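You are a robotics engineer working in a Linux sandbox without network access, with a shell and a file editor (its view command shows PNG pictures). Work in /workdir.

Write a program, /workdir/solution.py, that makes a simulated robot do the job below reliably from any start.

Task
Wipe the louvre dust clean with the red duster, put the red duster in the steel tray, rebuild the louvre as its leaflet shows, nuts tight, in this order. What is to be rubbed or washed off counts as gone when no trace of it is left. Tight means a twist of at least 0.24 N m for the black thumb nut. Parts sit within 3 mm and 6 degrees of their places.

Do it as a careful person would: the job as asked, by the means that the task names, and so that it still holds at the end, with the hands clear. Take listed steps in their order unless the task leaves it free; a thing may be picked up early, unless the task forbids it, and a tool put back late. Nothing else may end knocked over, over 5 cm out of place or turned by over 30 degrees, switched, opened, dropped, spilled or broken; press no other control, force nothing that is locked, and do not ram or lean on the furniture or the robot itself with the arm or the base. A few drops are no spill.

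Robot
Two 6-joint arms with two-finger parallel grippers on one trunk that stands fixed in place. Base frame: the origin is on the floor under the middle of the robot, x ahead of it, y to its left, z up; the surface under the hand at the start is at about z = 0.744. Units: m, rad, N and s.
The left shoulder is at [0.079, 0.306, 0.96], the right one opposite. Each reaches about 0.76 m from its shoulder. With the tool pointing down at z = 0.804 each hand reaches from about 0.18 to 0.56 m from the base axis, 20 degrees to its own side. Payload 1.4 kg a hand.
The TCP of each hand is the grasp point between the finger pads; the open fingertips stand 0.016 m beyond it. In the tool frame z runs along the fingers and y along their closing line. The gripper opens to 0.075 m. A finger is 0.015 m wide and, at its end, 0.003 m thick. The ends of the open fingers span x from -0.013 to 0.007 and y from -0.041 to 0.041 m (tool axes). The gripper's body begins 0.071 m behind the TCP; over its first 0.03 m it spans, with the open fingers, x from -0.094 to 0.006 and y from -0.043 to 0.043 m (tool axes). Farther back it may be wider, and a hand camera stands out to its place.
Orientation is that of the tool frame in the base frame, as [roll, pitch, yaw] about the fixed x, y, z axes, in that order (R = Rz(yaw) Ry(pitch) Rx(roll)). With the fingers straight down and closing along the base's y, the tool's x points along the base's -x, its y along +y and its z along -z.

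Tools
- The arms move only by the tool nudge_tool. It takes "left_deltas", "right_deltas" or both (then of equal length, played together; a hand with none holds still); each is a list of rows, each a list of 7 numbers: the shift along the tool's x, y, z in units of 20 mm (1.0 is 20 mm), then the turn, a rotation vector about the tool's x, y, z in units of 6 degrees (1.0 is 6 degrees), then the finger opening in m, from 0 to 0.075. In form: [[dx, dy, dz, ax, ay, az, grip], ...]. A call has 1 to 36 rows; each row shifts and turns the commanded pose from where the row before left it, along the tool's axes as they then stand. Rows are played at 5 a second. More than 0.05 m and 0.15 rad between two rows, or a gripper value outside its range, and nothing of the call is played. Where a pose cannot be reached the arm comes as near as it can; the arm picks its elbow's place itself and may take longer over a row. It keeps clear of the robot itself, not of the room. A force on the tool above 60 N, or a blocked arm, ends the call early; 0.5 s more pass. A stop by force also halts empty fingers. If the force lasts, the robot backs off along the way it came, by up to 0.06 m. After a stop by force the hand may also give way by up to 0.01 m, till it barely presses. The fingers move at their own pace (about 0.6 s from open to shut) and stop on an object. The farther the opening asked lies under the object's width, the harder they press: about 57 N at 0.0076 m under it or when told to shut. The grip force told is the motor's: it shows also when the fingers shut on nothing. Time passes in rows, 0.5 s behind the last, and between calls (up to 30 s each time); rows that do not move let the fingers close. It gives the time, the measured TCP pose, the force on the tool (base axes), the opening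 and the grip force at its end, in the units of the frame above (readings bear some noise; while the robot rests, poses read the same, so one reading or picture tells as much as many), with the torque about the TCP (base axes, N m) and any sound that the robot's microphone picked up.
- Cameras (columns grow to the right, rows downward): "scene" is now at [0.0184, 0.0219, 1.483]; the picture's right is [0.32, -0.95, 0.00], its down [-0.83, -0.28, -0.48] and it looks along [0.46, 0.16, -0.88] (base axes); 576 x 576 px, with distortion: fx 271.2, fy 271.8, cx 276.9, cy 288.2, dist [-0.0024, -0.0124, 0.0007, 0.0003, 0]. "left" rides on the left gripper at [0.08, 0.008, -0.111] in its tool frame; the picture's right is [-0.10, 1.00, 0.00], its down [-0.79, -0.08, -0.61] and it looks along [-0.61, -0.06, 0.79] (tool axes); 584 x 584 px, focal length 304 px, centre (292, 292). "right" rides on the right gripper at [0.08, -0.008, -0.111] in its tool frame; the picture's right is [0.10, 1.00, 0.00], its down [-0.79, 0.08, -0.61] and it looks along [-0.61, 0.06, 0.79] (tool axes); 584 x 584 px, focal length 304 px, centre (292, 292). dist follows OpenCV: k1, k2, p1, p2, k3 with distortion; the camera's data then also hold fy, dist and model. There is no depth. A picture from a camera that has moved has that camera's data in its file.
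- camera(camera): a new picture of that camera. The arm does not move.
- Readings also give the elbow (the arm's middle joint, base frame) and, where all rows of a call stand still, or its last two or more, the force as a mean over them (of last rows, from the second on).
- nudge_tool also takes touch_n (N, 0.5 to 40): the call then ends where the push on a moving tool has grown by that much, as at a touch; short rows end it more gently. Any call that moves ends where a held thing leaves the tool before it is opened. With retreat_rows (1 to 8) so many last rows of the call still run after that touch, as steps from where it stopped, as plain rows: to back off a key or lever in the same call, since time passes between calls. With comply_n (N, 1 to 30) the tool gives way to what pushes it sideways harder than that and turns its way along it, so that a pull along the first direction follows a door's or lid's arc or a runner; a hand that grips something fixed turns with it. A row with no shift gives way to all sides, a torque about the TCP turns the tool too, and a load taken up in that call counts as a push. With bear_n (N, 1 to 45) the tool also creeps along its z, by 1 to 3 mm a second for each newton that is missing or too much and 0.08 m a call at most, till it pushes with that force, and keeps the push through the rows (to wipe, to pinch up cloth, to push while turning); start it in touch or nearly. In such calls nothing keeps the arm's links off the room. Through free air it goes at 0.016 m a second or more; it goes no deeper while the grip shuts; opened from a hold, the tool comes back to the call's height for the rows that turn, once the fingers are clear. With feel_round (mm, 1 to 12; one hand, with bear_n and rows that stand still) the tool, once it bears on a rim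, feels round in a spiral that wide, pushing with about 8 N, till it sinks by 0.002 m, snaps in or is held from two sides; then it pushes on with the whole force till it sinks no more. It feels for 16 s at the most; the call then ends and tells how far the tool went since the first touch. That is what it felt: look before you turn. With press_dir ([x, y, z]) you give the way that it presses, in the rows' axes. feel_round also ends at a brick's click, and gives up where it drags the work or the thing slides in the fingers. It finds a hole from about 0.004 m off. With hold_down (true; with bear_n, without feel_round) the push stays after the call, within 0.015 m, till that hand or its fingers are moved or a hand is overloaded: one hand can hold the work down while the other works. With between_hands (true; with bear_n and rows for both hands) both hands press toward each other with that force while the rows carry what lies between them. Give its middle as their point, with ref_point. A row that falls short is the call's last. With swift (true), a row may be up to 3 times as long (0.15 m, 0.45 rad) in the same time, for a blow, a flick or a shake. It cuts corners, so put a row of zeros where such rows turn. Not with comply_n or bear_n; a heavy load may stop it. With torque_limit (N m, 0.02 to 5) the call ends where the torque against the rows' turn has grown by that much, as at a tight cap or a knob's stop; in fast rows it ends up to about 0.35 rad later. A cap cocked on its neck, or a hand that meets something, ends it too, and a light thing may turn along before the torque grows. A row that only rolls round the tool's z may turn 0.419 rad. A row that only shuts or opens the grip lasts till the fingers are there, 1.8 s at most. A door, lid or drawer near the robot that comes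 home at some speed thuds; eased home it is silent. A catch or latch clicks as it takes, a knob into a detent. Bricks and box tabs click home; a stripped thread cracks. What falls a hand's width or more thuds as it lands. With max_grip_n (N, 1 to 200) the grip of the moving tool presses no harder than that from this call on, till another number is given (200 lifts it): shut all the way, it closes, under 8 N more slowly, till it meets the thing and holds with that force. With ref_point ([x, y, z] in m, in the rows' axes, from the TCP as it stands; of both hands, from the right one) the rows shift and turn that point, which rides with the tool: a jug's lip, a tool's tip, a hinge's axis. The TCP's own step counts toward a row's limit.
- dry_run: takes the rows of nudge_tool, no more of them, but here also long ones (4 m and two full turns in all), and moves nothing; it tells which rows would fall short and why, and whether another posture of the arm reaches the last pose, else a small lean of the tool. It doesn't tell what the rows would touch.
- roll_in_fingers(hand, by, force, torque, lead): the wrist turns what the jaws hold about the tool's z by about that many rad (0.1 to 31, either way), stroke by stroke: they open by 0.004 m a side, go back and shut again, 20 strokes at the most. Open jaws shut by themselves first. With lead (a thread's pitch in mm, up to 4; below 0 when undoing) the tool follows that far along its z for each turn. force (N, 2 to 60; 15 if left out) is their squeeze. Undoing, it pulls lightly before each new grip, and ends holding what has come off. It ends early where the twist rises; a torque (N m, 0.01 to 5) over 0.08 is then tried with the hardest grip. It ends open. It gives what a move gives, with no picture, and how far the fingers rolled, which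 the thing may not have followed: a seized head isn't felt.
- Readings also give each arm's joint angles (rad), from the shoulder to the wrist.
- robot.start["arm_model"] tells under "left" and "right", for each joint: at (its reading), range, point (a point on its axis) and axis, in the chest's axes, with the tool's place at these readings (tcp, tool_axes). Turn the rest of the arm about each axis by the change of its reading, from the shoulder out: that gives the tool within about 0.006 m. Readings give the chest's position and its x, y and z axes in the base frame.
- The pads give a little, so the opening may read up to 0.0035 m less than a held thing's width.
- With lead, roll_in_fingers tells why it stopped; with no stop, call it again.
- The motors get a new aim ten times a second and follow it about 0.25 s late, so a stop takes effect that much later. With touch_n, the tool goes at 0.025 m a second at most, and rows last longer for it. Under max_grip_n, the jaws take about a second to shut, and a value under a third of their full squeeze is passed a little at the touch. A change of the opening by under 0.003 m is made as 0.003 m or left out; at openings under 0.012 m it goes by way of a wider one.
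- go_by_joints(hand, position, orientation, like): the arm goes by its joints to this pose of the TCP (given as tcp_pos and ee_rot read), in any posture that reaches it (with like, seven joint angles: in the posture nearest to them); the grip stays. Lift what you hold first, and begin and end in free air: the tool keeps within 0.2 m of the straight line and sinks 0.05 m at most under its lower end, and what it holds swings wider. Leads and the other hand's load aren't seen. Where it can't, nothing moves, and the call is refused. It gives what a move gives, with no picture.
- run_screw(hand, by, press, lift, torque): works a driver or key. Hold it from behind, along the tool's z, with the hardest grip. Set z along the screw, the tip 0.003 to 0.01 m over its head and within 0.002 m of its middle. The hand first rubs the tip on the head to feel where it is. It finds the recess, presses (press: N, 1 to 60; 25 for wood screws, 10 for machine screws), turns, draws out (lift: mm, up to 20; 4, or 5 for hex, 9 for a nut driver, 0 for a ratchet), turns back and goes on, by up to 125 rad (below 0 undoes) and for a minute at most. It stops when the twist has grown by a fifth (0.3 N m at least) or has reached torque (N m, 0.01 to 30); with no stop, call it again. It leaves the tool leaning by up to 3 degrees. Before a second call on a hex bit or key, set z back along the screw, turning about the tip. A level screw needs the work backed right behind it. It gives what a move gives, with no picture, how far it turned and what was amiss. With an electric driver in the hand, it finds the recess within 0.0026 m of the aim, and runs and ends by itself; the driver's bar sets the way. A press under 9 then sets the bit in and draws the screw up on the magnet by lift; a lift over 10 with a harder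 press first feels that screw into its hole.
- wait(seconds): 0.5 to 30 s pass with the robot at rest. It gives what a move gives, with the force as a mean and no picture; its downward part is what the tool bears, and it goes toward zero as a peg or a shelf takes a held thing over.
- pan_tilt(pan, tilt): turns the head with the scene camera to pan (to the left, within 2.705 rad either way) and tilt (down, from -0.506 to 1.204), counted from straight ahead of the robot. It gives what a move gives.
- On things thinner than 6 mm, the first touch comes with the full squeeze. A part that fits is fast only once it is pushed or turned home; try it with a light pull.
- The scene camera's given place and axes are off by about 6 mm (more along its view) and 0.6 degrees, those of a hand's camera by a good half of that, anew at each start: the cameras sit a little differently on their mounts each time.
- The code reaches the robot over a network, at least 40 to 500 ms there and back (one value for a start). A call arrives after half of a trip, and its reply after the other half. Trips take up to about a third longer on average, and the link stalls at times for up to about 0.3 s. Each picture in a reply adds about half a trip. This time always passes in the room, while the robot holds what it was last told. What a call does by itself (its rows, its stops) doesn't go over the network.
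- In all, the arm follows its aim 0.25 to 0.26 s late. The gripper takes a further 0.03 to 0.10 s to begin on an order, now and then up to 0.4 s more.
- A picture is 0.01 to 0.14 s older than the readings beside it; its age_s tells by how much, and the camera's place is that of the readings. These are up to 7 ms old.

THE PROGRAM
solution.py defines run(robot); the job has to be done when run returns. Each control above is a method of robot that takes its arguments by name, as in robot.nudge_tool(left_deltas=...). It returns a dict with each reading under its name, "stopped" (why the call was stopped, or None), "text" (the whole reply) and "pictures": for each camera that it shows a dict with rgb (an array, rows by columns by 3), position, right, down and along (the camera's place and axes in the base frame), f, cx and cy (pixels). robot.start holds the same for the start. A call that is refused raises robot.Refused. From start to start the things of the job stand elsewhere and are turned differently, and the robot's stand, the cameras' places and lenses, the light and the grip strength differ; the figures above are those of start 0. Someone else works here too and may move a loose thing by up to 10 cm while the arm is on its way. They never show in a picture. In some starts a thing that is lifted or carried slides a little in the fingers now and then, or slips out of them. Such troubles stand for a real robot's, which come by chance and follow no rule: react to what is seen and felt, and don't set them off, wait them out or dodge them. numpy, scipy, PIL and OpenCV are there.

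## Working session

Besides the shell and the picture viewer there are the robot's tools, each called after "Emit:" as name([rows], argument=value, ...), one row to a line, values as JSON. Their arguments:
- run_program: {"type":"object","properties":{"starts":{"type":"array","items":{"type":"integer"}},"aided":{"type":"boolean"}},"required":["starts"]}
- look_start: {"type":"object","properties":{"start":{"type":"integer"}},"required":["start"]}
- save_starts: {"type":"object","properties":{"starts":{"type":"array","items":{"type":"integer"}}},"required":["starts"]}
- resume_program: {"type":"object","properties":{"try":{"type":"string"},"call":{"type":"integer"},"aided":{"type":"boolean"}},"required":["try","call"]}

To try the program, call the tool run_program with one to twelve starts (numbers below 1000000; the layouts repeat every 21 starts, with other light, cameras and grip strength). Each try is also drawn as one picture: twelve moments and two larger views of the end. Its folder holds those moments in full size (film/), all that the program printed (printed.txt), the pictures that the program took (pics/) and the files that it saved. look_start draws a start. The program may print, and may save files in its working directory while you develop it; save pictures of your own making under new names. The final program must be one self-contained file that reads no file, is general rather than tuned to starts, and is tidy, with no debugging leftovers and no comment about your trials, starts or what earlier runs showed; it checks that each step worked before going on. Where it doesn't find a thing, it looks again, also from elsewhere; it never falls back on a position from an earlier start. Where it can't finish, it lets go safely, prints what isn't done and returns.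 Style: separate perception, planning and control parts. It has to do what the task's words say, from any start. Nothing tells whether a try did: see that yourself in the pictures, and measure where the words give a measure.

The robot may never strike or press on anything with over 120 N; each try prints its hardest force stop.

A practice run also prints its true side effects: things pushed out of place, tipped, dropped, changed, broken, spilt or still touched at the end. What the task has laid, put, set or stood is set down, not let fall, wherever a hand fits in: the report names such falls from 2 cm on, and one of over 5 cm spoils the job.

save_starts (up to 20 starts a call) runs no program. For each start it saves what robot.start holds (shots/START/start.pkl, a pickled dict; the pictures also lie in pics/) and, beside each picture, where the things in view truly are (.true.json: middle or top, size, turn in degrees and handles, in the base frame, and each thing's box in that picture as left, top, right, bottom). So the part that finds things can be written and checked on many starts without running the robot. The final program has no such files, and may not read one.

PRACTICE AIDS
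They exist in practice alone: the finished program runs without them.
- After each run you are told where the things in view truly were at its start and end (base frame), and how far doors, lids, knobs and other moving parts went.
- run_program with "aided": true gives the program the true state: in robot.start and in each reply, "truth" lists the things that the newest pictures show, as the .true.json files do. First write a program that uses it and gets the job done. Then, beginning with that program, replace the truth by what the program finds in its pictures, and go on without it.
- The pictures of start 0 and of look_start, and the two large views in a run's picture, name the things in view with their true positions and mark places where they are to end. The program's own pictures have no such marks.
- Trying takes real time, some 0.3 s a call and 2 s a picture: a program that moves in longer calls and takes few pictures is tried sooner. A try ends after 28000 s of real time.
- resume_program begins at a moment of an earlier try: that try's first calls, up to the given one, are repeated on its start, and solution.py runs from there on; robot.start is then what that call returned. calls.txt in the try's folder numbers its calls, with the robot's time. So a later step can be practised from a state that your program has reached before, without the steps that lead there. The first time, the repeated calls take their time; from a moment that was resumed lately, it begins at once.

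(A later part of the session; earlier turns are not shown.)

Emit:
run_program(starts=[76,97,54,46,47,48,49,58,59,84], aided=true)

```text
start 76: the program ran to its end; ended at 1854 s after 824 calls; force stops 0; side effects: none; picture: runs/027_start76/film.png
truly, at the start (base frame, m): red duster middle [0.49, -0.432, 0.762], its own corners [[0.479, -0.394, 0.741], [0.42, -0.403, 0.746], [0.492, -0.488, 0.746], [0.521, -0.402, 0.748]], 22% lying open; louvre dust middle [0.479, -0.126, 0.777], turned -99.0 degrees; steel tray top [0.308, -0.564, 0.745], turned -80.0 degrees; washed vane middle [0.343, 0.228, 0.761], turned -96.0 degrees; washed vane middle [0.34, 0.202, 0.761], turned -96.0 degrees; washed vane middle [0.337, 0.176, 0.761], turned -96.0 degrees; washed vane middle [0.334, 0.151, 0.761], turned -96.0 degrees; washed vane middle [0.331, 0.125, 0.761], turned -96.0 degrees; washed vane middle [0.26, -0.325, 0.761], turned -101.0 degrees; washed vane middle [0.255, -0.35, 0.761], turned -101.0 degrees; washed vane middle [0.251, -0.376, 0.761], turned -101.0 degrees; washed vane middle [0.246, -0.401, 0.761], turned -101.0 degrees; tie bar middle [0.561, -0.162, 0.749], turned -99.0 degrees; trim strip middle [0.456, 0.33, 0.756], turned -5.0 degrees; trim strip middle [0.451, 0.27, 0.756], turned -5.0 degrees; black thumb nut middle [0.537, 0.423, 0.747], turned -156.0 degrees
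truly, at the end (base frame, m): red duster middle [0.319, -0.573, 0.765], its own corners [[0.306, -0.534, 0.745], [0.259, -0.518, 0.749], [0.297, -0.625, 0.763], [0.342, -0.558, 0.748]], 21% lying open; steel tray top [0.308, -0.564, 0.745], turned -80.0 degrees; washed vane middle [0.364, 0.005, 0.763], turned -99.0 degrees; washed vane middle [0.361, -0.023, 0.763], turned -99.0 degrees; washed vane middle [0.356, -0.05, 0.763], turned -99.0 degrees; washed vane middle [0.351, -0.078, 0.764], turned -99.0 degrees; washed vane middle [0.347, -0.106, 0.763], turned -99.0 degrees; washed vane middle [0.343, -0.133, 0.763], turned -99.0 degrees; washed vane middle [0.34, -0.161, 0.763], turned -99.0 degrees; washed vane middle [0.334, -0.189, 0.763], turned -99.0 degrees; washed vane middle [0.33, -0.217, 0.763], turned -99.0 degrees; tie bar middle [0.348, -0.105, 0.778], turned -99.0 degrees; trim strip middle [0.435, -0.118, 0.78], turned -99.0 degrees; trim strip middle [0.262, -0.094, 0.78], turned -99.0 degrees; black thumb nut middle [0.284, 0.054, 0.789], turned 178.0 degrees; black thumb nut middle [0.457, 0.027, 0.789], turned 148.0 degrees

start 97: the program ran to its end; ended at 1425 s after 645 calls; force stops 0; side effects: none; picture: runs/027_start97/film.png
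truly, at the start (base frame, m): red duster middle [0.49, -0.432, 0.762], its own corners [[0.479, -0.394, 0.741], [0.42, -0.403, 0.746], [0.492, -0.489, 0.746], [0.521, -0.402, 0.748]], 22% lying open; louvre dust middle [0.479, -0.126, 0.777], turned -99.0 degrees; steel tray top [0.308, -0.564, 0.745], turned -80.0 degrees; washed vane middle [0.343, 0.228, 0.761], turned -96.0 degrees; washed vane middle [0.34, 0.202, 0.761], turned -96.0 degrees; washed vane middle [0.337, 0.176, 0.761], turned -96.0 degrees; washed vane middle [0.334, 0.151, 0.761], turned -96.0 degrees; washed vane middle [0.331, 0.125, 0.761], turned -96.0 degrees; washed vane middle [0.26, -0.325, 0.761], turned -101.0 degrees; washed vane middle [0.255, -0.35, 0.761], turned -101.0 degrees; washed vane middle [0.251, -0.376, 0.761], turned -101.0 degrees; washed vane middle [0.246, -0.401, 0.761], turned -101.0 degrees; tie bar middle [0.561, -0.162, 0.749], turned -99.0 degrees; trim strip middle [0.456, 0.33, 0.756], turned -5.0 degrees; trim strip middle [0.451, 0.27, 0.756], turned -5.0 degrees; black thumb nut middle [0.537, 0.423, 0.747], turned -156.0 degrees
truly, at the end (base frame, m): red duster middle [0.305, -0.568, 0.769], its own corners [[0.256, -0.561, 0.746], [0.286, -0.52, 0.745], [0.306, -0.633, 0.76], [0.322, -0.584, 0.746]], 24% lying open; washed vane middle [0.365, 0.005, 0.764], turned -99.0 degrees; washed vane middle [0.36, -0.023, 0.764], turned -99.0 degrees; washed vane middle [0.357, -0.05, 0.764], turned -99.0 degrees; washed vane middle [0.353, -0.078, 0.764], turned -99.0 degrees; washed vane middle [0.348, -0.106, 0.764], turned -99.0 degrees; washed vane middle [0.344, -0.133, 0.764], turned -99.0 degrees; washed vane middle [0.339, -0.161, 0.764], turned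 -99.0 degrees; washed vane middle [0.335, -0.189, 0.764], turned -99.0 degrees; washed vane middle [0.33, -0.216, 0.764], turned -99.0 degrees; tie bar middle [0.348, -0.105, 0.778], turned -99.0 degrees; trim strip middle [0.262, -0.092, 0.78], turned -99.0 degrees; trim strip middle [0.434, -0.12, 0.78], turned -98.0 degrees; black thumb nut middle [0.284, 0.054, 0.789], turned 167.0 degrees; black thumb nut middle [0.457, 0.027, 0.789], turned 142.0 degrees; black thumb nut middle [0.412, -0.265, 0.789], turned 103.0 degrees

start 54: the program ran to its end; ended at 1096 s after 566 calls; force stops 0; side effects: none; picture: runs/027_start54/film.png
truly, at the start (base frame, m): red duster middle [0.709, -0.142, 0.751], its own corners [[0.623, -0.098, 0.769], [0.692, -0.176, 0.74], [0.661, -0.212, 0.736], [0.731, -0.139, 0.736]], 27% lying open; louvre dust middle [0.599, 0.079, 0.772], turned -79.0 degrees; steel tray top [0.547, -0.408, 0.739], turned -88.0 degrees; washed vane middle [0.419, 0.367, 0.756], turned -91.0 degrees; washed vane middle [0.419, 0.341, 0.756], turned -91.0 degrees; washed vane middle [0.418, 0.315, 0.756], turned -91.0 degrees; washed vane middle [0.418, 0.289, 0.756], turned -91.0 degrees; washed vane middle [0.418, 0.263, 0.756], turned -91.0 degrees; washed vane middle [0.474, -0.19, 0.756], turned -73.0 degrees; washed vane middle [0.482, -0.215, 0.756], turned -73.0 degrees; washed vane middle [0.489, -0.24, 0.756], turned -73.0 degrees; washed vane middle [0.497, -0.265, 0.756], turned -73.0 degrees; tie bar middle [0.68, 0.174, 0.743], turned 116.0 degrees; trim strip middle [0.434, 0.521, 0.75], turned 9.0 degrees; trim strip middle [0.444, 0.462, 0.75], turned 9.0 degrees; black thumb nut middle [0.472, 0.021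, 0.741], turned 100.0 degrees
truly, at the end (base frame, m): red duster middle [0.564, -0.41, 0.751], its own corners [[0.497, -0.387, 0.742], [0.525, -0.413, 0.762], [0.483, -0.402, 0.743], [0.538, -0.351, 0.74]], 22% lying open; steel tray top [0.547, -0.408, 0.739], turned -88.0 degrees; washed vane middle [0.446, 0.162, 0.758], turned -79.0 degrees; washed vane middle [0.452, 0.135, 0.758], turned -79.0 degrees; washed vane middle [0.458, 0.107, 0.758], turned -79.0 degrees; washed vane middle [0.462, 0.08, 0.758], turned -79.0 degrees; washed vane middle [0.468, 0.053, 0.758], turned -79.0 degrees; washed vane middle [0.473, 0.025, 0.758], turned -79.0 degrees; washed vane middle [0.478, -0.003, 0.758], turned -79.0 degrees; washed vane middle [0.484, -0.03, 0.758], turned -79.0 degrees; washed vane middle [0.49, -0.058, 0.758], turned -79.0 degrees; tie bar middle [0.466, 0.053, 0.774], turned 101.0 degrees; trim strip middle [0.383, 0.035, 0.774], turned -79.0 degrees; trim strip middle [0.554, 0.069, 0.774], turned -79.0 degrees; black thumb nut middle [0.285, 0.561, 0.741], turned 160.0 degrees; black thumb nut middle [0.47, 0.59, 0.741], turned -45.0 degrees

start 46: the program ran to its end; ended at 1016 s after 539 calls; force stops 0; side effects: none; picture: runs/027_start46/film.png
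truly, at the start (base frame, m): red duster middle [0.557, -0.413, 0.752], its own corners [[0.574, -0.342, 0.751], [0.588, -0.407, 0.742], [0.666, -0.46, 0.744], [0.535, -0.357, 0.752]], 34% lying open; louvre dust middle [0.581, -0.15, 0.778], turned -101.0 degrees; steel tray top [0.362, -0.579, 0.745], turned -88.0 degrees; washed vane middle [0.489, 0.202, 0.762], turned -101.0 degrees; washed vane middle [0.484, 0.176, 0.762], turned -101.0 degrees; washed vane middle [0.479, 0.151, 0.762], turned -101.0 degrees; washed vane middle [0.474, 0.125, 0.762], turned -101.0 degrees; washed vane middle [0.469, 0.1, 0.762], turned -101.0 degrees; washed vane middle [0.361, -0.34, 0.762], turned -107.0 degrees; washed vane middle [0.354, -0.365, 0.762], turned -107.0 degrees; washed vane middle [0.347, -0.39, 0.762], turned -107.0 degrees; washed vane middle [0.339, -0.415, 0.762], turned -107.0 degrees; tie bar middle [0.644, -0.225, 0.749], turned -87.0 degrees; trim strip middle [0.61, 0.288, 0.756], turned -11.0 degrees; trim strip middle [0.598, 0.23, 0.756], turned -11.0 degrees; black thumb nut middle [0.379, 0.069, 0.748], turned 94.0 degrees
truly, at the end (base frame, m): red duster middle [0.363, -0.572, 0.761], its own corners [[0.404, -0.545, 0.746], [0.39, -0.571, 0.748], [0.444, -0.613, 0.749], [0.361, -0.518, 0.763]], 25% lying open; steel tray top [0.362, -0.579, 0.745], turned -88.0 degrees; washed vane middle [0.472, -0.014, 0.764], turned -101.0 degrees; washed vane middle [0.468, -0.041, 0.764], turned -101.0 degrees; washed vane middle [0.462, -0.069, 0.764], turned -101.0 degrees; washed vane middle [0.456, -0.097, 0.764], turned -101.0 degrees; washed vane middle [0.45, -0.124, 0.764], turned -101.0 degrees; washed vane middle [0.446, -0.151,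 0.764], turned -101.0 degrees; washed vane middle [0.441, -0.179, 0.764], turned -101.0 degrees; washed vane middle [0.435, -0.206, 0.764], turned -101.0 degrees; washed vane middle [0.43, -0.234, 0.764], turned -101.0 degrees; tie bar middle [0.406, -0.149, 0.785], turned -101.0 degrees; trim strip middle [0.61, 0.288, 0.756], turned -11.0 degrees; trim strip middle [0.598, 0.23, 0.756], turned -11.0 degrees; black thumb nut middle [0.379, 0.069, 0.748], turned 94.0 degrees; black thumb nut middle [0.7, 0.409, 0.748], turned 74.0 degrees

start 47: the program ran to its end; ended at 191 s after 76 calls; force stops 0; side effects: none; picture: runs/027_start47/film.png
truly, at the start (base frame, m): red duster middle [0.548, 0.13, 0.76], its own corners [[0.467, 0.152, 0.758], [0.519, 0.087, 0.748], [0.565, 0.037, 0.758], [0.633, 0.162, 0.751]], 43% lying open; louvre dust middle [0.443, 0.412, 0.784], turned -76.0 degrees; steel tray top [0.415, -0.033, 0.751], turned -86.0 degrees; washed vane middle [0.236, 0.689, 0.768], turned -77.0 degrees; washed vane middle [0.242, 0.663, 0.768], turned -77.0 degrees; washed vane middle [0.248, 0.638, 0.768], turned -77.0 degrees; washed vane middle [0.253, 0.613, 0.768], turned -77.0 degrees; washed vane middle [0.259, 0.587, 0.768], turned -77.0 degrees; washed vane middle [0.363, 0.174, 0.768], turned -68.0 degrees; washed vane middle [0.372, 0.15, 0.768], turned -68.0 degrees; washed vane middle [0.382, 0.126, 0.768], turned -68.0 degrees; washed vane middle [0.392, 0.102, 0.768], turned -68.0 degrees; tie bar middle [0.581, 0.385, 0.755], turned -78.0 degrees; trim strip middle [0.246, 0.857, 0.762], turned 0.0 degrees; trim strip middle [0.246, 0.797, 0.762], turned 0.0 degrees; black thumb nut middle [0.406,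 0.701, 0.753], turned -48.0 degrees
truly, at the end (base frame, m): red duster middle [0.556, 0.139, 0.762], its own corners [[0.508, 0.205, 0.755], [0.498, 0.148, 0.748], [0.597, 0.097, 0.756], [0.623, 0.186, 0.752]], 33% lying open; steel tray top [0.415, -0.033, 0.751], turned -86.0 degrees; washed vane middle [0.236, 0.689, 0.768], turned -77.0 degrees; washed vane middle [0.242, 0.663, 0.768], turned -77.0 degrees; washed vane middle [0.248, 0.638, 0.768], turned -77.0 degrees; washed vane middle [0.253, 0.613, 0.768], turned -77.0 degrees; washed vane middle [0.259, 0.587, 0.768], turned -77.0 degrees; washed vane middle [0.363, 0.174, 0.768], turned -68.0 degrees; washed vane middle [0.372, 0.15, 0.768], turned -68.0 degrees; washed vane middle [0.382, 0.126, 0.768], turned -68.0 degrees; washed vane middle [0.392, 0.102, 0.768], turned -68.0 degrees; tie bar middle [0.581, 0.385, 0.755], turned -78.0 degrees; trim strip middle [0.246, 0.857, 0.762], turned 0.0 degrees; trim strip middle [0.246, 0.797, 0.762], turned 0.0 degrees; black thumb nut middle [0.406, 0.701, 0.753], turned -48.0 degrees; black thumb nut middle [0.308, 0.406, 0.753], turned -13.0 degrees

start 48: the program ran to its end; ended at 1576 s after 813 calls; force stops 0; side effects: none; picture: runs/027_start48/film.png
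truly, at the start (base frame, m): red duster middle [0.533, -0.454, 0.756], its own corners [[0.594, -0.426, 0.737], [0.458, -0.475, 0.737], [0.512, -0.526, 0.738], [0.527, -0.385, 0.74]], 28% lying open; louvre dust middle [0.54, -0.12, 0.773], turned -97.0 degrees; steel tray top [0.346, -0.575, 0.74], turned -109.0 degrees; washed vane middle [0.419, 0.227, 0.757], turned -93.0 degrees; washed vane middle [0.418, 0.201, 0.757], turned -93.0 degrees; washed vane middle [0.417, 0.175, 0.757], turned -93.0 degrees; washed vane middle [0.415, 0.149, 0.757], turned -93.0 degrees; washed vane middle [0.414, 0.123, 0.757], turned -93.0 degrees; washed vane middle [0.337, -0.334, 0.757], turned -94.0 degrees; washed vane middle [0.336, -0.36, 0.757], turned -94.0 degrees; washed vane middle [0.334, -0.386, 0.757], turned -94.0 degrees; washed vane middle [0.332, -0.412, 0.757], turned -94.0 degrees; tie bar middle [0.598, -0.135, 0.744], turned -103.0 degrees; trim strip middle [0.6, 0.343, 0.751], turned -6.0 degrees; trim strip middle [0.593, 0.283, 0.751], turned -6.0 degrees; black thumb nut middle [0.388, -0.04, 0.743], turned 30.0 degrees
truly, at the end (base frame, m): red duster middle [0.368, -0.571, 0.757], its own corners [[0.425, -0.594, 0.76], [0.304, -0.522, 0.743], [0.364, -0.611, 0.741], [0.375, -0.518, 0.752]], 22% lying open; steel tray top [0.346, -0.575, 0.74], turned -109.0 degrees; washed vane middle [0.421, 0.008, 0.759], turned -97.0 degrees; washed vane middle [0.419, -0.02, 0.759], turned -97.0 degrees; washed vane middle [0.415, -0.047, 0.759], turned -97.0 degrees; washed vane middle [0.412, -0.075, 0.759], turned -97.0 degrees; washed vane middle [0.407, -0.103, 0.759], turned -97.0 degrees; washed vane middle [0.403, -0.131, 0.759], turned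 -97.0 degrees; washed vane middle [0.402, -0.159, 0.759], turned -97.0 degrees; washed vane middle [0.398, -0.186, 0.759], turned -97.0 degrees; washed vane middle [0.394, -0.214, 0.759], turned -97.0 degrees; tie bar middle [0.408, -0.102, 0.773], turned -97.0 degrees; trim strip middle [0.321, -0.093, 0.775], turned -97.0 degrees; trim strip middle [0.494, -0.114, 0.775], turned -97.0 degrees; black thumb nut middle [0.34, 0.054, 0.785], turned 44.0 degrees; black thumb nut middle [0.302, -0.239, 0.785], turned 100.0 degrees

start 49: the program ran to its end; ended at 584 s after 302 calls; force stops 0; side effects: none; picture: runs/027_start49/film.png
truly, at the start (base frame, m): red duster middle [0.56, -0.194, 0.756], its own corners [[0.51, -0.157, 0.739], [0.542, -0.217, 0.738], [0.604, -0.255, 0.738], [0.603, -0.162, 0.745]], 30% lying open; louvre dust middle [0.465, 0.074, 0.774], turned -77.0 degrees; steel tray top [0.492, -0.428, 0.741], turned -88.0 degrees; washed vane middle [0.221, 0.337, 0.758], turned -74.0 degrees; washed vane middle [0.228, 0.312, 0.758], turned -74.0 degrees; washed vane middle [0.235, 0.287, 0.758], turned -74.0 degrees; washed vane middle [0.242, 0.262, 0.758], turned -74.0 degrees; washed vane middle [0.25, 0.237, 0.758], turned -74.0 degrees; washed vane middle [0.377, -0.178, 0.758], turned -64.0 degrees; washed vane middle [0.388, -0.202, 0.758], turned -64.0 degrees; washed vane middle [0.399, -0.225, 0.758], turned -64.0 degrees; washed vane middle [0.411, -0.248, 0.758], turned -64.0 degrees; tie bar middle [0.577, 0.134, 0.745], turned 96.0 degrees; trim strip middle [0.286, 0.515, 0.752], turned 11.0 degrees; trim strip middle [0.298, 0.456, 0.752], turned 11.0 degrees; black thumb nut middle [0.405, 0.39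, 0.744], turned 20.0 degrees
truly, at the end (base frame, m): red duster middle [0.506, -0.41, 0.757], its own corners [[0.441, -0.373, 0.743], [0.47, -0.385, 0.751], [0.542, -0.471, 0.742], [0.553, -0.395, 0.748]], 25% lying open; steel tray top [0.492, -0.428, 0.741], turned -88.0 degrees; washed vane middle [0.22, 0.337, 0.758], turned -74.0 degrees; washed vane middle [0.228, 0.312, 0.758], turned -74.0 degrees; washed vane middle [0.309, 0.152, 0.76], turned -76.0 degrees; washed vane middle [0.316, 0.125, 0.76], turned -77.0 degrees; washed vane middle [0.322, 0.098, 0.76], turned -77.0 degrees; washed vane middle [0.33, 0.071, 0.76], turned -76.0 degrees; washed vane middle [0.336, 0.044, 0.76], turned -76.0 degrees; washed vane middle [0.342, 0.016, 0.76], turned -77.0 degrees; washed vane middle [0.349, -0.011, 0.76], turned -76.0 degrees; tie bar middle [0.577, 0.134, 0.745], turned 96.0 degrees; trim strip middle [0.286, 0.515, 0.752], turned 11.0 degrees; trim strip middle [0.298, 0.456, 0.752], turned 11.0 degrees; black thumb nut middle [0.405, 0.39, 0.744], turned 20.0 degrees; black thumb nut middle [0.437, 0.294, 0.744], turned -53.0 degrees

start 58: the program ran to its end; ended at 279 s after 117 calls; force stops 0; side effects: none; picture: runs/027_start58/film.png
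truly, at the start (base frame, m): red duster middle [0.573, -0.163, 0.747], its own corners [[0.571, -0.092, 0.749], [0.545, -0.075, 0.739], [0.567, -0.151, 0.734], [0.64, -0.246, 0.734]], 33% lying open; louvre dust middle [0.511, 0.211, 0.77], turned -93.0 degrees; steel tray top [0.421, -0.268, 0.737], turned -85.0 degrees; washed vane middle [0.402, 0.545, 0.754], turned -89.0 degrees; washed vane middle [0.403, 0.519, 0.754], turned -89.0 degrees; washed vane middle [0.403, 0.493, 0.754], turned -89.0 degrees; washed vane middle [0.404, 0.467, 0.754], turned -89.0 degrees; washed vane middle [0.405, 0.441, 0.754], turned -89.0 degrees; washed vane middle [0.339, -0.008, 0.754], turned -92.0 degrees; washed vane middle [0.337, -0.034, 0.754], turned -92.0 degrees; washed vane middle [0.336, -0.06, 0.754], turned -92.0 degrees; washed vane middle [0.335, -0.086, 0.754], turned -92.0 degrees; tie bar middle [0.629, 0.16, 0.741], turned 86.0 degrees; trim strip middle [0.446, 0.694, 0.748], turned 5.0 degrees; trim strip middle [0.451, 0.634, 0.748], turned 5.0 degrees; black thumb nut middle [0.633, 0.388, 0.74], turned 86.0 degrees
truly, at the end (base frame, m): red duster middle [0.437, -0.264, 0.751], its own corners [[0.446, -0.206, 0.755], [0.439, -0.223, 0.738], [0.484, -0.282, 0.738], [0.405, -0.336, 0.738]], 24% lying open; steel tray top [0.421, -0.268, 0.737], turned -85.0 degrees; washed vane middle [0.402, 0.545, 0.754], turned -89.0 degrees; washed vane middle [0.403, 0.519, 0.754], turned -89.0 degrees; washed vane middle [0.403, 0.493, 0.754], turned -89.0 degrees; washed vane middle [0.404, 0.467, 0.754], turned -89.0 degrees; washed vane middle [0.405, 0.441, 0.754], turned -89.0 degrees; washed vane middle [0.339, -0.008, 0.754], turned -92.0 degrees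; washed vane middle [0.337, -0.034, 0.754], turned -92.0 degrees; washed vane middle [0.336, -0.06, 0.754], turned -92.0 degrees; washed vane middle [0.335, -0.086, 0.754], turned -92.0 degrees; tie bar middle [0.629, 0.16, 0.741], turned 86.0 degrees; trim strip middle [0.446, 0.694, 0.748], turned 5.0 degrees; trim strip middle [0.451, 0.634, 0.748], turned 5.0 degrees; black thumb nut middle [0.633, 0.388, 0.74], turned 86.0 degrees; black thumb nut middle [0.549, 0.427, 0.74], turned 81.0 degrees

start 59: the program ran to its end; ended at 1248 s after 691 calls; force stops 0; side effects: none; picture: runs/027_start59/film.png
truly, at the start (base frame, m): red duster middle [0.592, -0.354, 0.757], its own corners [[0.52, -0.311, 0.756], [0.553, -0.388, 0.745], [0.584, -0.448, 0.755], [0.682, -0.345, 0.749]], 43% lying open; louvre dust middle [0.563, -0.054, 0.781], turned -91.0 degrees; steel tray top [0.464, -0.512, 0.748], turned -127.0 degrees; washed vane middle [0.426, 0.269, 0.765], turned -102.0 degrees; washed vane middle [0.42, 0.243, 0.765], turned -102.0 degrees; washed vane middle [0.415, 0.218, 0.765], turned -102.0 degrees; washed vane middle [0.409, 0.192, 0.765], turned -102.0 degrees; washed vane middle [0.404, 0.167, 0.765], turned -102.0 degrees; washed vane middle [0.418, -0.277, 0.765], turned -84.0 degrees; washed vane middle [0.421, -0.303, 0.765], turned -84.0 degrees; washed vane middle [0.423, -0.329, 0.765], turned -84.0 degrees; washed vane middle [0.426, -0.354, 0.765], turned -84.0 degrees; tie bar middle [0.615, -0.129, 0.752], turned -91.0 degrees; trim strip middle [0.474, 0.405, 0.759], turned -1.0 degrees; trim strip middle [0.473, 0.345, 0.759], turned -1.0 degrees; black thumb nut middle [0.417, 0.015, 0.751], turned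 46.0 degrees
truly, at the end (base frame, m): red duster middle [0.476, -0.505, 0.766], its own corners [[0.455, -0.445, 0.749], [0.406, -0.454, 0.757], [0.465, -0.549, 0.75], [0.561, -0.519, 0.754]], 33% lying open; steel tray top [0.464, -0.512, 0.748], turned -127.0 degrees; washed vane middle [0.432, 0.06, 0.767], turned -91.0 degrees; washed vane middle [0.432, 0.032, 0.767], turned -91.0 degrees; washed vane middle [0.431, 0.004, 0.767], turned -91.0 degrees; washed vane middle [0.431, -0.024, 0.767], turned -91.0 degrees; washed vane middle [0.43, -0.052, 0.767], turned -91.0 degrees; washed vane middle [0.429, -0.08, 0.767], turned -91.0 degrees; washed vane middle [0.43, -0.107, 0.767], turned -91.0 degrees; washed vane middle [0.429, -0.136, 0.767], turned -91.0 degrees; washed vane middle [0.427, -0.164, 0.767], turned -91.0 degrees; tie bar middle [0.431, -0.05, 0.785], turned -91.0 degrees; trim strip middle [0.344, -0.049, 0.783], turned -91.0 degrees; trim strip middle [0.518, -0.055, 0.783], turned -91.0 degrees; black thumb nut middle [0.521, 0.094, 0.793], turned 52.0 degrees; black thumb nut middle [0.653, 0.212, 0.751], turned -153.0 degrees

start 84: the program ran to its end; ended at 1588 s after 806 calls; force stops 0; side effects: none; picture: runs/027_start84/film.png
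truly, at the start (base frame, m): red duster middle [0.542, -0.106, 0.755], its own corners [[0.494, 0.003, 0.748], [0.482, -0.106, 0.744], [0.627, -0.159, 0.745], [0.552, -0.115, 0.749]], 45% lying open; louvre dust middle [0.522, 0.227, 0.78], turned -97.0 degrees; steel tray top [0.347, -0.193, 0.748], turned -98.0 degrees; washed vane middle [0.418, 0.567, 0.765], turned -102.0 degrees; washed vane middle [0.413, 0.541, 0.765], turned -102.0 degrees; washed vane middle [0.408, 0.516, 0.765], turned -102.0 degrees; washed vane middle [0.402, 0.49, 0.765], turned -102.0 degrees; washed vane middle [0.397, 0.465, 0.765], turned -102.0 degrees; washed vane middle [0.319, 0.019, 0.765], turned -104.0 degrees; washed vane middle [0.313, -0.006, 0.765], turned -104.0 degrees; washed vane middle [0.307, -0.032, 0.765], turned -104.0 degrees; washed vane middle [0.3, -0.057, 0.765], turned -104.0 degrees; tie bar middle [0.592, 0.211, 0.752], turned -95.0 degrees; trim strip middle [0.558, 0.709, 0.759], turned 4.0 degrees; trim strip middle [0.562, 0.649, 0.759], turned 4.0 degrees; black thumb nut middle [0.422, 0.317, 0.75], turned 9.0 degrees
truly, at the end (base frame, m): red duster middle [0.353, -0.183, 0.763], its own corners [[0.383, -0.143, 0.757], [0.322, -0.137, 0.749], [0.373, -0.245, 0.749], [0.426, -0.217, 0.758]], 23% lying open; steel tray top [0.347, -0.193, 0.748], turned -98.0 degrees; washed vane middle [0.403, 0.354, 0.767], turned -97.0 degrees; washed vane middle [0.4, 0.327, 0.767], turned -97.0 degrees; washed vane middle [0.396, 0.298, 0.767], turned -97.0 degrees; washed vane middle [0.394, 0.27, 0.767], turned -97.0 degrees; washed vane middle [0.391, 0.243, 0.767], turned -97.0 degrees; washed vane middle [0.387, 0.215, 0.767], turned -97.0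 degrees; washed vane middle [0.384, 0.187, 0.767], turned -97.0 degrees; washed vane middle [0.381, 0.16, 0.767], turned -97.0 degrees; washed vane middle [0.377, 0.132, 0.767], turned -97.0 degrees; tie bar middle [0.391, 0.243, 0.781], turned -97.0 degrees; trim strip middle [0.303, 0.253, 0.783], turned -97.0 degrees; trim strip middle [0.477, 0.233, 0.783], turned -97.0 degrees; black thumb nut middle [0.495, 0.38, 0.792], turned 6.0 degrees; black thumb nut middle [0.321, 0.4, 0.792], turned 109.0 degrees
```

```bash
cd /workdir && cp -r runs/027_* keep/ && ./sm 027
```

```text
027_start46 parts@0 off@5 tray@39 opening@48 v1@50 v2@87 v3@117 v4@147 v5@177 v6@201 v7@226 v8@250 v9@274 bar@298 <328 !tie bar unseen> <457 !tie bar nogo> finish@529 <539 END t 1015.6 real 1209 left> 

027_start47 parts@0 off@42 <61 ROUTE GAP -6.2> tray@67 <67 !no hand reaches there with> finish@67 <76 END t 190.8 real 409 left 19> 

027_start48 parts@0 off@5 tray@39 opening@48 <75 !fingers did not get nut> v1@97 v2@137 v3@169 v4@195 v5@222 v6@248 v7@280 v8@304 v9@328 bar@354 reach@387 s1@387 <428 !strip unseen> s2@434 n1@475 n2@536 n3@598 n4@654 <657 drag right [274.6 36.1 -14.4> <693 !nut does not come to hand> <748 drag right [253.5 20.6 -13.7> finish@812 <813 END t 1576.3 real 1514 left> 

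027_start49 parts@0 off@21 tray@56 opening@65 v1@85 <85 !nohand vane> v2@114 v3@145 v4@178 v5@212 v6@236 v7@270 v8@297 finish@302 <302 END t 576.1 real 846 left 10> 

027_start54 parts@0 off@5 <18 drag right [211.3 -245.2 -22> <40 ROUTE GAP 0.7> tray@48 opening@57 v1@105 v2@133 v3@164 v4@190 v5@222 v6@255 <282 !vane nogo> v7@310 v8@335 v9@362 bar@388 reach@424 s1@424 s2@461 n1@496 n2@559 <559 !nohand nut> finish@566 <566 END t 1033.1 real 1245 left> 

027_start58 parts@0 off@5 tray@33 opening@43 <68 !nut is not where it was see> finish@115 <117 END t 278.4 real 472 left 18> 

027_start59 parts@0 off@5 tray@39 opening@48 v1@68 v2@106 v3@137 v4@164 v5@189 v6@214 v7@242 v8@268 v9@296 bar@321 <358 !tie bar unseen> reach@364 s1@364 s2@412 <444 !strip nogo> n1@604 <629 !nut nogo> n2@684 <684 !nohand nut> finish@691 <691 END t 1185.1 real 1326 left> 

027_start76 parts@0 off@5 tray@39 opening@48 v1@50 v2@93 v3@118 v4@146 v5@175 v6@200 v7@228 v8@252 v9@276 bar@301 reach@335 <360 ROUTE GAP -30.1> <364 drag left [171.8 297.9 71.7]> <390 ROUTE GAP -28.9> <394 drag left [167.7 297.2 68.2]> s1@408 s2@454 n1@489 n2@547 n3@603 n4@663 <696 !nut unseen> <718 !nut is not where it was see> <744 !nohand nut> <799 !nut is not where it was see> finish@822 <824 END t 1854.0 real 1744 left> 

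027_start84 parts@0 off@5 tray@33 opening@42 v1@62 v2@89 v3@115 v4@146 v5@171 v6@197 v7@223 v8@251 v9@279 bar@305 reach@336 s1@336 s2@362 <398 !strip nogo> <544 !strip unseen> <571 !no strip is to be found> n1@577 n2@634 n3@691 n4@749 <774 REFUSED go_by_joints it foun> finish@804 <805 END t 1587.9 real 1412 left> 

027_start97 parts@0 off@5 tray@39 <48 !duster does not lie inside> <54 MOVED tray [30 -464] by [2> opening@65 v1@67 v2@103 v3@130 v4@154 v5@186 v6@217 v7@243 v8@274 v9@300 bar@328 <336 MOVED bar [206 22] by [11 1> <336 !fingers did not get tie bar> reach@374 <374 !a nut cannot be drawn withi> s1@374 <383 LOST strip 0.0 [43 446 28]> <383 !LEFT TOOL> s2@412 n1@448 n2@510 n3@573 n4@638 <638 !nohand nut> finish@645 <645 END t 1410.0 real 1462 left> 
```

```bash
cd /workdir && ./lg 027_start47 0 76 | cut -c1-220 | head -40; ./lg 027_start49 0 90 | cut -c1-250 | grep -v "^.* dust"| head -40; ./lg 027_start49 295 302 | cut -c1-200 | head
```

```text
0 == finding the louvre and its parts t 0.0 real 0
5 stock duster(172-297) strip(32415) strip(39438) vane(3-236) vane(-1-211) vane(6-262) vane(8-288) vane(-4214) vane(-4239) vane(-4265) nut(164288) nut(196191) [1 0 2 7 0 2]
17 stock vane(-1320) nut(167291) [1 0 2 8 0 2]
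19 stock vane(-1292) vane(-2240) vane(-2214) vane(-2266) vane(-1318) nut(164290) nut(196193) [1 0 2 9 0 2]
21 stock bar(262-59) nut(200193) [1 0 2 9 1 2]
23 stock nut(167291) nut(200193) [1 0 2 9 1 2]
25 stock [1 0 2 9 1 2]
27 stock nut(169291) [1 0 2 9 1 2]
29 stock tray(548600) nut(-025) [1 1 2 9 1 3]
42 stock [1 1 2 9 1 3]
42 == wiping the dust off t 107.5 real 95
42 pinch left 0.09 [168.9 -294 -16.4] yaw -32.8 tilt 12.0 roll 0.0 [172.3 -297.3 -1 0] |[-0.3 1.2 1.2] 1.0
49 fingers 0.0044 34.4 |[1.3 -1.6 0.6] 0.2
57 wiped [133.3 -130.4 139.4] yaw -0.4 tilt 0.4 roll 0.3
59 dust 0.55 0
61 dust 0.42 0
61 ROUTE GAP -6.2
63 dust 0.47 0
65 dust 0.68 0
67 dust 0.39 0
67 dust left False
67 == putting the duster in the tray t 171.4 real 348
67 TROUBLE no hand reaches there with the duster
67 TROUBLE no hand reaches there with the duster
67 TROUBLE no hand reaches there with the duster
67 TROUBLE no hand reaches there with the duster
67 TROUBLE no hand reaches there with the duster
67 TROUBLE no hand reaches there with the duster
67 TROUBLE no hand reaches there with the duster
67 == finish t 171.4 real 348 |[-0.4 -0.2 -0.5] 0.3
72 fingers 0.0354 0.1
76 stock duster(178-288) [1 1 2 9 1 3]
76 PRINT Not done as no hand reaches there with the duster: putting the duster in the tray cleari
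76 END t 190.8 real 409 left 19

0 == finding the louvre and its parts t 0.0 real 0
17 stock nut(194152) [1 1 2 9 1 3]
19 stock nut(148322) nut(-22) nut(194151) [1 1 2 9 1 3]
21 stock nut(196151) nut(17586) [1 1 2 9 1 4]
21 pinch right 0.05 [157.5 -283.9 -16.2] yaw -1.9 tilt 8.0 roll 0.0 [161.9 -282.4 -1 0] |[2.6 -0.7 9.2] 5.2
38 fingers 0.0035 57.0 |[2.3 2 1.3] 1.8
46 wiped [132 -132.8 138.8] yaw 39.4 tilt 42.6 roll -0.2
61 fingers 0.0355 0.1
65 in tray True ((1.0) array([7.94 10.15]))
65 == clearing the frame's opening t 154.7 real 472
67 stock nut(-23) [1 1 2 9 1 4]
70 stock nut(-22) [1 1 2 9 1 4]
70 grasp left 0.0 [-3.5 4.3 -16.5] yaw -60.0 tilt 10.0 roll 0.0 -> [157.7 220.6 -16.5] yaw -15.0 tilt 10.0 roll 0.0 |[-1.1 1 -0.7] 1.1
74 fingers 0.023 30.5
79 held fit 28/28/44 [0 0.1 0 0.6 -0.2 -0.2] ['true' ([158.5 221.2 -8.0] 1)] mine [158.6 220.2 -6.5 -15.1] |[-2.3 0.3 2.4] 3.2
85 stock [1 1 2 9 1 4]
85 == fitting vane 1 t 192.6 real 498
85 TROUBLE no hand can get at the vane
85 TROUBLE no hand can get at the vane
88 stock vane(-40231) vane(-42286) vane(-43260) vane(-40201) vane(-43313) [1 1 2 9 1 4]
88 grasp left 3.51 [-26.1 261.2 -5.3] yaw 2.8 tilt -10.0 roll 0.0 -> [16.4 112 -3.1] yaw -0.0 tilt -10.0 roll 0.0

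297  seen [-0.1 0.7]
297 sits True ['true' ([0.9 -54.7 -14.0] 0)]
297 == fitting vane 8 t 570.4 real 830
299 stock vane(-45312) vane(-44286) [1 1 2 2 1 4]
299 TROUBLE no hand can get at the vane
299 TROUBLE no hand can get at the vane
300 stock vane(-45312) vane(-44286) [1 1 2 2 1 4]
300 TROUBLE no hand can get at the vane
300 TROUBLE no hand can get at the vane
```

```bash
cd /workdir && ./lg 027_start58 0 5 | cut -c1-300; ./lg 027_start58 43 85 | cut -c1-200 | head -40; for s in 54:555:566 59:684:691 97:374:376 97:638:645; do IFS=: read a b c <<<$s; ./lg 027_start$a $b $c | cut -c1-160 | head -6; done
```

```text
0 == finding the louvre and its parts t 0.0 real 0
5 stock duster(217-364) tray(80-484) strip(50418) strip(41477) vane(-26-253) vane(-25-280) vane(-25-228) vane(-25-306) vane(9274) vane(12249) vane(7300) vane(14223) vane(6327) bar(257-43) nut(-716) nut(242182) nut(202122) nut(-31
5 == wiping the dust off t 12.2 real 21
5 pinch left 1.46 [196.3 -346.1 -21.1] yaw -52.3 tilt 44.0 roll 0.0 [217.3 -363.9 -1 0]

43 stock duster(91-475) tray(84-484) [1 1 2 9 1 4]
43 in tray True ((1.0) array([7.77 8.01]))
43 == clearing the frame's opening t 121.2 real 372
45 stock nut(-717) nut(-31120) [1 1 2 9 1 4]
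48 stock nut(-617) nut(-31120) [1 1 2 9 1 4]
48 grasp left 0.01 [-8.5 16.5 -17.2] yaw 0.0 tilt 10.0 roll 0.0 -> [157.7 219.4 -16.5] yaw 15.0 tilt 10.0 roll 0.0 |[-1.5 -0.2 -0.5] 7.0
52 fingers 0.022 32.6
57 held fit 28/28/44 [0 0.1 0 0.5 0 -0.4] ['true' ([245.8 184.3 -30.0] 0)] mine [161 219.1 -5.9 15.1] |[-0.3 -1.2 2.2] 2.7
63 stock nut(-31120) [1 1 2 9 1 4]
66 stock [1 1 2 9 1 3]
68 stock [1 1 2 9 1 3]
68 TROUBLE the thumb nut is not where it was seen |[-1 -0.7 -0] -1.5
71 stock nut(-31120) [1 1 2 9 1 4]
74 stock [1 1 2 9 1 3]
76 stock [1 1 2 9 1 3]
76 TROUBLE the thumb nut is not where it was seen |[-0.9 -0.9 0] -1.1
79 stock nut(-31120) [1 1 2 9 1 4]
82 stock [1 1 2 9 1 3]
84 stock [1 1 2 9 1 3]
84 TROUBLE the thumb nut is not where it was seen

559  seen [0 0.5]
559 sits True ['true' ([104 527.2 -31.0] 0)]
559 == fitting and tightening nut 2 t 1016.9 real 1124
559 TROUBLE no hand can get at the thumb nut
561 stock nut(-78534) nut(106524) nut(255273) [1 1 0 0 0 3]

684  seen [0 0.1]
684 sits True ['true' ([89.5 148.4 12.0] 0)]
684 == fitting and tightening nut 2 t 1169.0 real 1203
684 TROUBLE no hand can get at the thumb nut
686 stock nut(215266) nut(84544) nut(231190) nut(487-617) [1 1 0 0 0 4]

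374  seen [0.3 1]
374 sits True ['true' ([0.8 2 1.0] 0)]
374 == bringing the nuts within reach t 697.6 real 967
374 TROUBLE a nut cannot be drawn within reach
374 TROUBLE a nut cannot be drawn within reach

638  seen [-0.1 0.2]
638 sits True ['true' ([-86.4 149.5 12.0] 0)]
638 == fitting and tightening nut 4 t 1404.1 real 1435
638 TROUBLE no hand can get at the thumb nut
640 stock nut(496-614) nut(378242) [1 1 0 0 0 2]
```

```bash
cd /workdir/dev && cat > t29.py <<'E'
from dv import *
ims=[]
for run,ns in zip(sys.argv[3::2],sys.argv[4::2]):
    for r in data(run)['pics']:
        if r['n'] in eval(f'[{ns}]'): ims.append(label(cv2.resize(canvas(getpic(run,r),blind=True),(int(sys.argv[1]),)*2,interpolation=cv2.INTER_AREA),f"{run[-2:]} {r['n']}"))
sheet(ims,'a',int(sys.argv[2]))
E
python - <<'E'
from dv import *
print([(r['n'],r['cam']) for r in data('027_start47')['pics']])
E
python t29.py 500 3 027_start47 5,29,42 027_start58 63,66,68
```

```text
[(4, 'scene'), (5, 'scene'), (7, 'left'), (9, 'left'), (11, 'left'), (13, 'left'), (15, 'left'), (17, 'left'), (19, 'left'), (21, 'left'), (23, 'left'), (25, 'left'), (27, 'left'), (29, 'left'), (32, 'right'), (34, 'right'), (36, 'right'), (38, 'right'), (40, 'right'), (42, 'right'), (46, 'left'), (59, 'left'), (61, 'left'), (63, 'left'), (65, 'left'), (67, 'left'), (76, 'scene')]
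```

View /workdir/v/a.png

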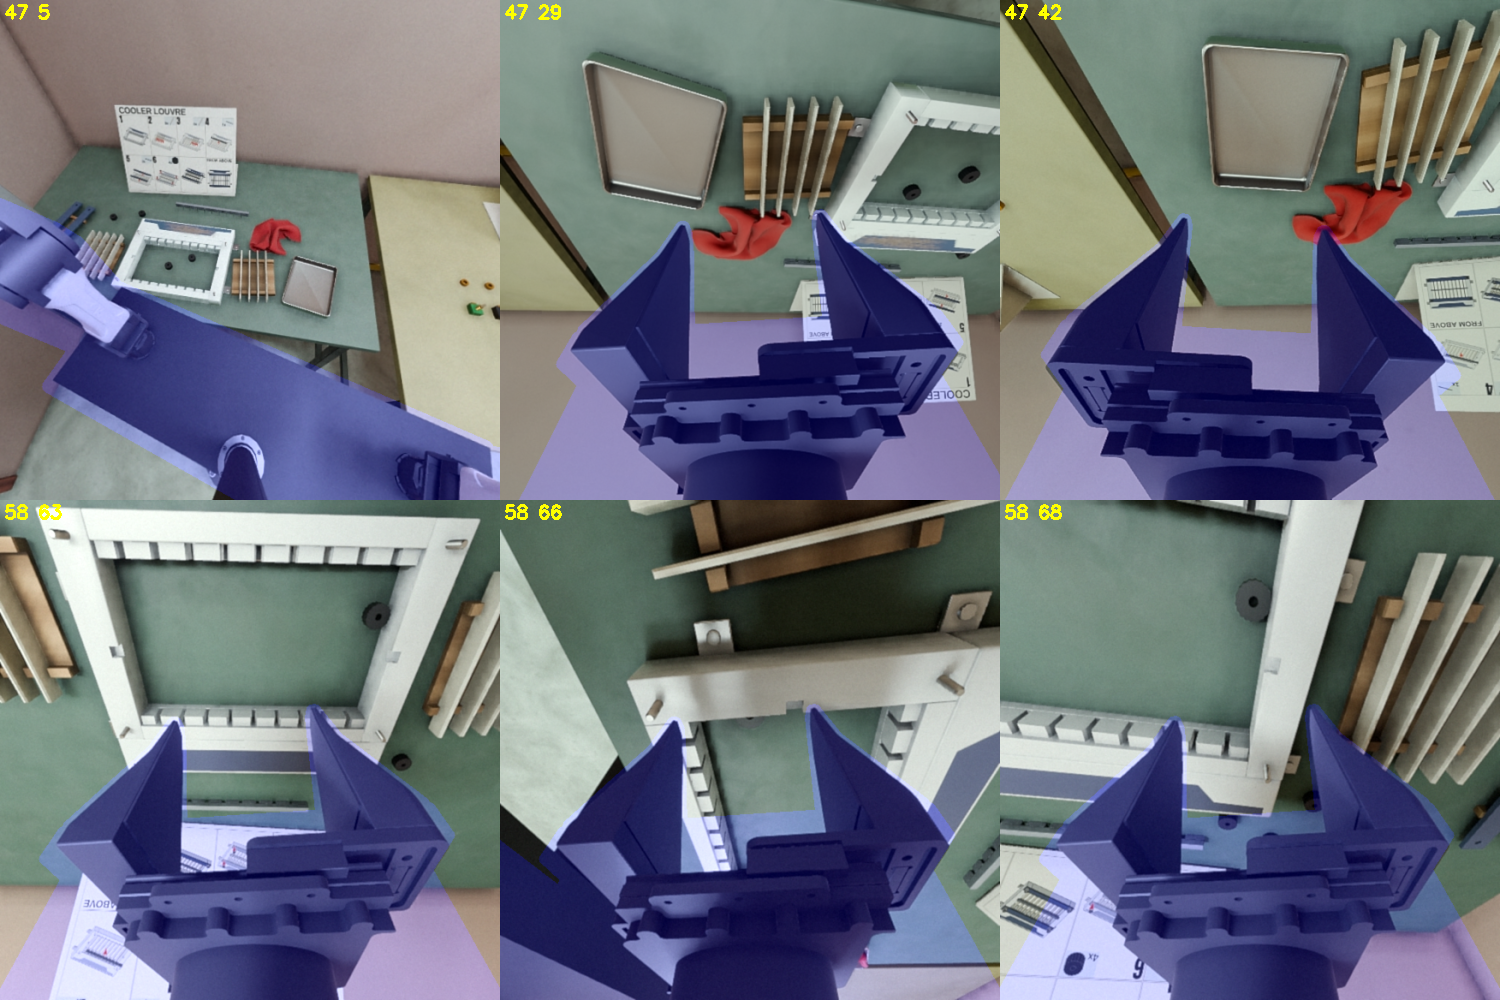

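```bash
cd /workdir/dev && cat > t30.py <<'E'
from dv import *
ims=[]
for run,ns,col in zip(sys.argv[1::3],sys.argv[2::3],sys.argv[3::3]):
    d=data(run)
    for r in d['pics']:
        if r['n'] in eval(f'[{ns}]'):
            p=getpic(run,r);print(r['white'],d['table'])
            for c in col.split(','): ims.append(label(cv2.resize(np.dstack([(p.colour(c)*255).astype(np.uint8)]*3),(375,375)),f"{r['n']} {c}"))
sheet(ims,'a',4)
E
python t30.py 027_start47 5,29,42,76 steel 027_start58 63,68 black,table; cat t10.py t12.py
```

```text
[0.97 1.01 1.02] [-0.16  0.55 -0.62  0.61]
[0.98 1.03 0.99] [-0.16  0.55 -0.62  0.61]
[0.98 1.04 0.98] [-0.16  0.55 -0.62  0.61]
[0.97 1.01 1.02] [-0.16  0.55 -0.62  0.61]
[0.99 1.02 0.99] [-0.16  0.55 -0.62  0.61]
[0.99 1.02 0.99] [-0.16  0.55 -0.62  0.61]
from dv import *
class R: Refused=Exception
CO={VANE:(255,0,0),BAR:(255,255,0),STRIP:(255,128,0),NUT:(0,255,255),TRAY:(255,0,255),DUSTER:(0,0,255)}
ims=[]
for i in eval(sys.argv[1]):
    s=shot(i);r=R();r.start=s;c=Workplace(r);p=c.scene_picture(s);t0=time.time()
    c.take_stock(p,[DUSTER,TRAY,STRIP,VANE,BAR,NUT]);print(i,round(time.time()-t0,1),[len(c.room.all_of(P)) for P in(DUSTER,TRAY,STRIP,VANE,BAR,NUT)],end=' | ')
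    o=canvas(p,2,True)
    for t in c.room.things: wires(o,p,[apply(t.place,np.array(e)) for e in t.part.rim],CO[t.part],2)
    V=TopView(p,TABLE,(-0.17,0.38,-0.63,0.63),0.002);ims.append(label(p.read(o,(V.pixels+.5)*2-.5)[::-1,::-1].copy(),i))
sheet(ims,'a',3,1)
"""t12.py run n,n part : rerun the search for a part on a run's pictures"""
from dv import *
import lib
_b=lib.by_ends
def be(*a,**k):
    r=_b(*a,**k);print(' ends',(place_of(r[0])[:2]*1000).round(),round(r[1],2),end='');return r
lib.by_ends=be
A=sys.argv;ims=[];sc=1.3
for run,ns in zip(A[2::2],A[3::2]):
  for r in data(run)['pics']:
    if r['n'] in eval(f'[{ns}]'):
        p=getpic(run,r);S=SEARCHES[eval(A[1])];t0=time.time();c=place_of(r['tool']) if r['tool'] is not None else np.array([.1,0,0]);R=.16 if r['tool'] is not None else .6
        fs=S.fits(p.without(FRAME_BLOCKS),np.array([c[0]-R,c[0]+R,c[1]-R,c[1]+R]));o=canvas(p,sc)
        print('\n',r['n'],round(time.time()-t0,1),[((place_of(f.place)*1000).round(1).tolist(),round(np.arcsin(f.place[2,1])/DEG),f.matched,f.seen) for f in fs])
        for f in fs: show_fit(o,f,sc=sc)
        ims.append(label(o[:int(380*sc),int(100*sc):int(480*sc)].copy(),r['n']))
sheet(ims,'a',3)
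```

View /workdir/v/a.png

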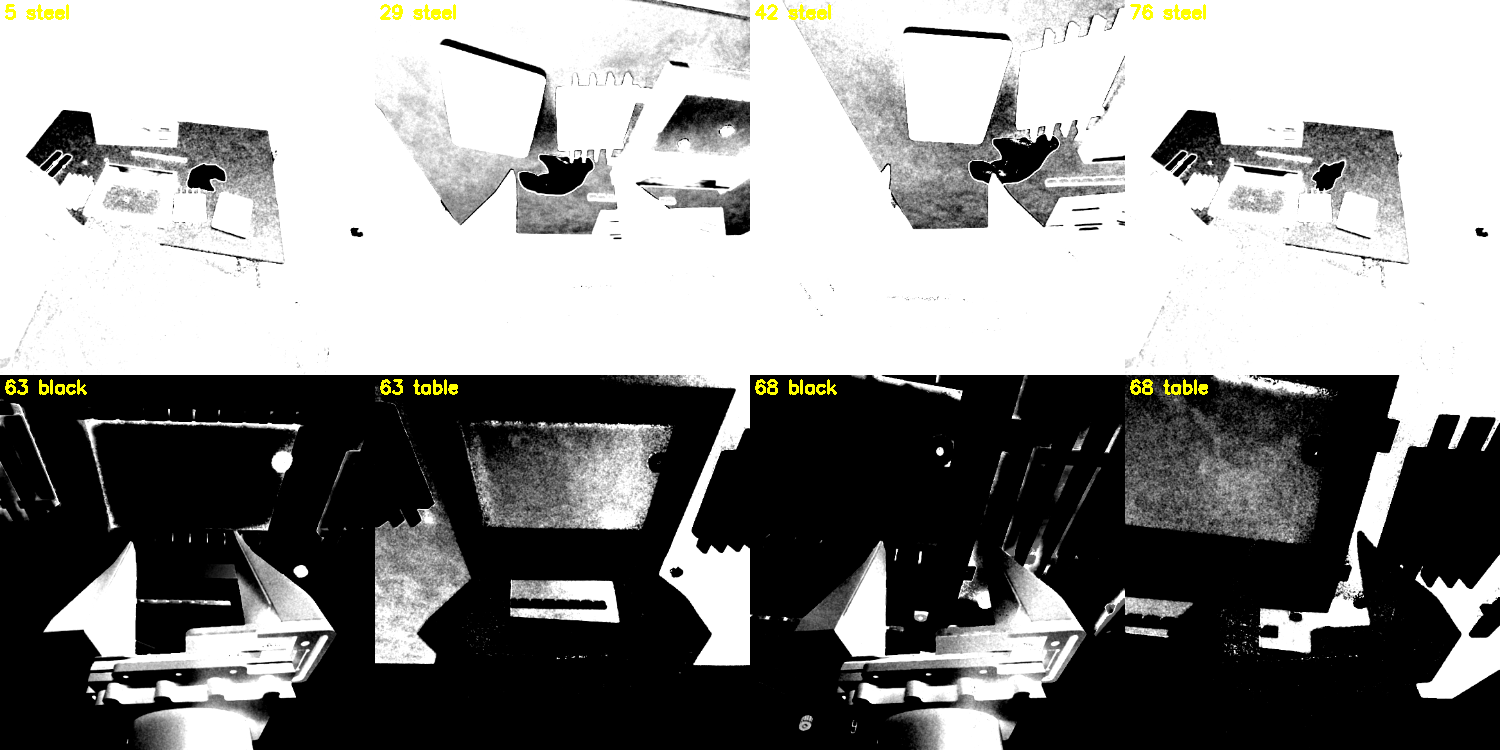

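Emit:
save_starts(starts=[2100,2101,2102,2103,2104,2105,2106,2107,2108,2109,2110,2111,2112,2113,2114,2115,2116,2117,2118,2119])

```text
shots/2100: start.pkl, pics/000_scene.true.json, pics/000_right.true.json, pics/000_left.true.json
shots/2101: start.pkl, pics/000_scene.true.json, pics/000_right.true.json, pics/000_left.true.json
shots/2102: start.pkl, pics/000_scene.true.json, pics/000_right.true.json, pics/000_left.true.json
shots/2103: start.pkl, pics/000_scene.true.json, pics/000_right.true.json, pics/000_left.true.json
shots/2104: start.pkl, pics/000_scene.true.json, pics/000_right.true.json, pics/000_left.true.json
shots/2105: start.pkl, pics/000_scene.true.json, pics/000_right.true.json, pics/000_left.true.json
shots/2106: start.pkl, pics/000_scene.true.json, pics/000_right.true.json, pics/000_left.true.json
shots/2107: start.pkl, pics/000_scene.true.json, pics/000_right.true.json, pics/000_left.true.json
shots/2108: start.pkl, pics/000_scene.true.json, pics/000_right.true.json, pics/000_left.true.json
shots/2109: start.pkl, pics/000_scene.true.json, pics/000_right.true.json, pics/000_left.true.json
shots/2110: start.pkl, pics/000_scene.true.json, pics/000_right.true.json, pics/000_left.true.json
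shots/2111: start.pkl, pics/000_scene.true.json, pics/000_right.true.json, pics/000_left.true.json
shots/2112: start.pkl, pics/000_scene.true.json, pics/000_right.true.json, pics/000_left.true.json
shots/2113: start.pkl, pics/000_scene.true.json, pics/000_right.true.json, pics/000_left.true.json
shots/2114: start.pkl, pics/000_scene.true.json, pics/000_right.true.json, pics/000_left.true.json
shots/2115: start.pkl, pics/000_scene.true.json, pics/000_right.true.json, pics/000_left.true.json
shots/2116: start.pkl, pics/000_scene.true.json, pics/000_right.true.json, pics/000_left.true.json
shots/2117: start.pkl, pics/000_scene.true.json, pics/000_right.true.json, pics/000_left.true.json
shots/2118: start.pkl, pics/000_scene.true.json, pics/000_right.true.json, pics/000_left.true.json
shots/2119: start.pkl, pics/000_scene.true.json, pics/000_right.true.json, pics/000_left.true.json
```

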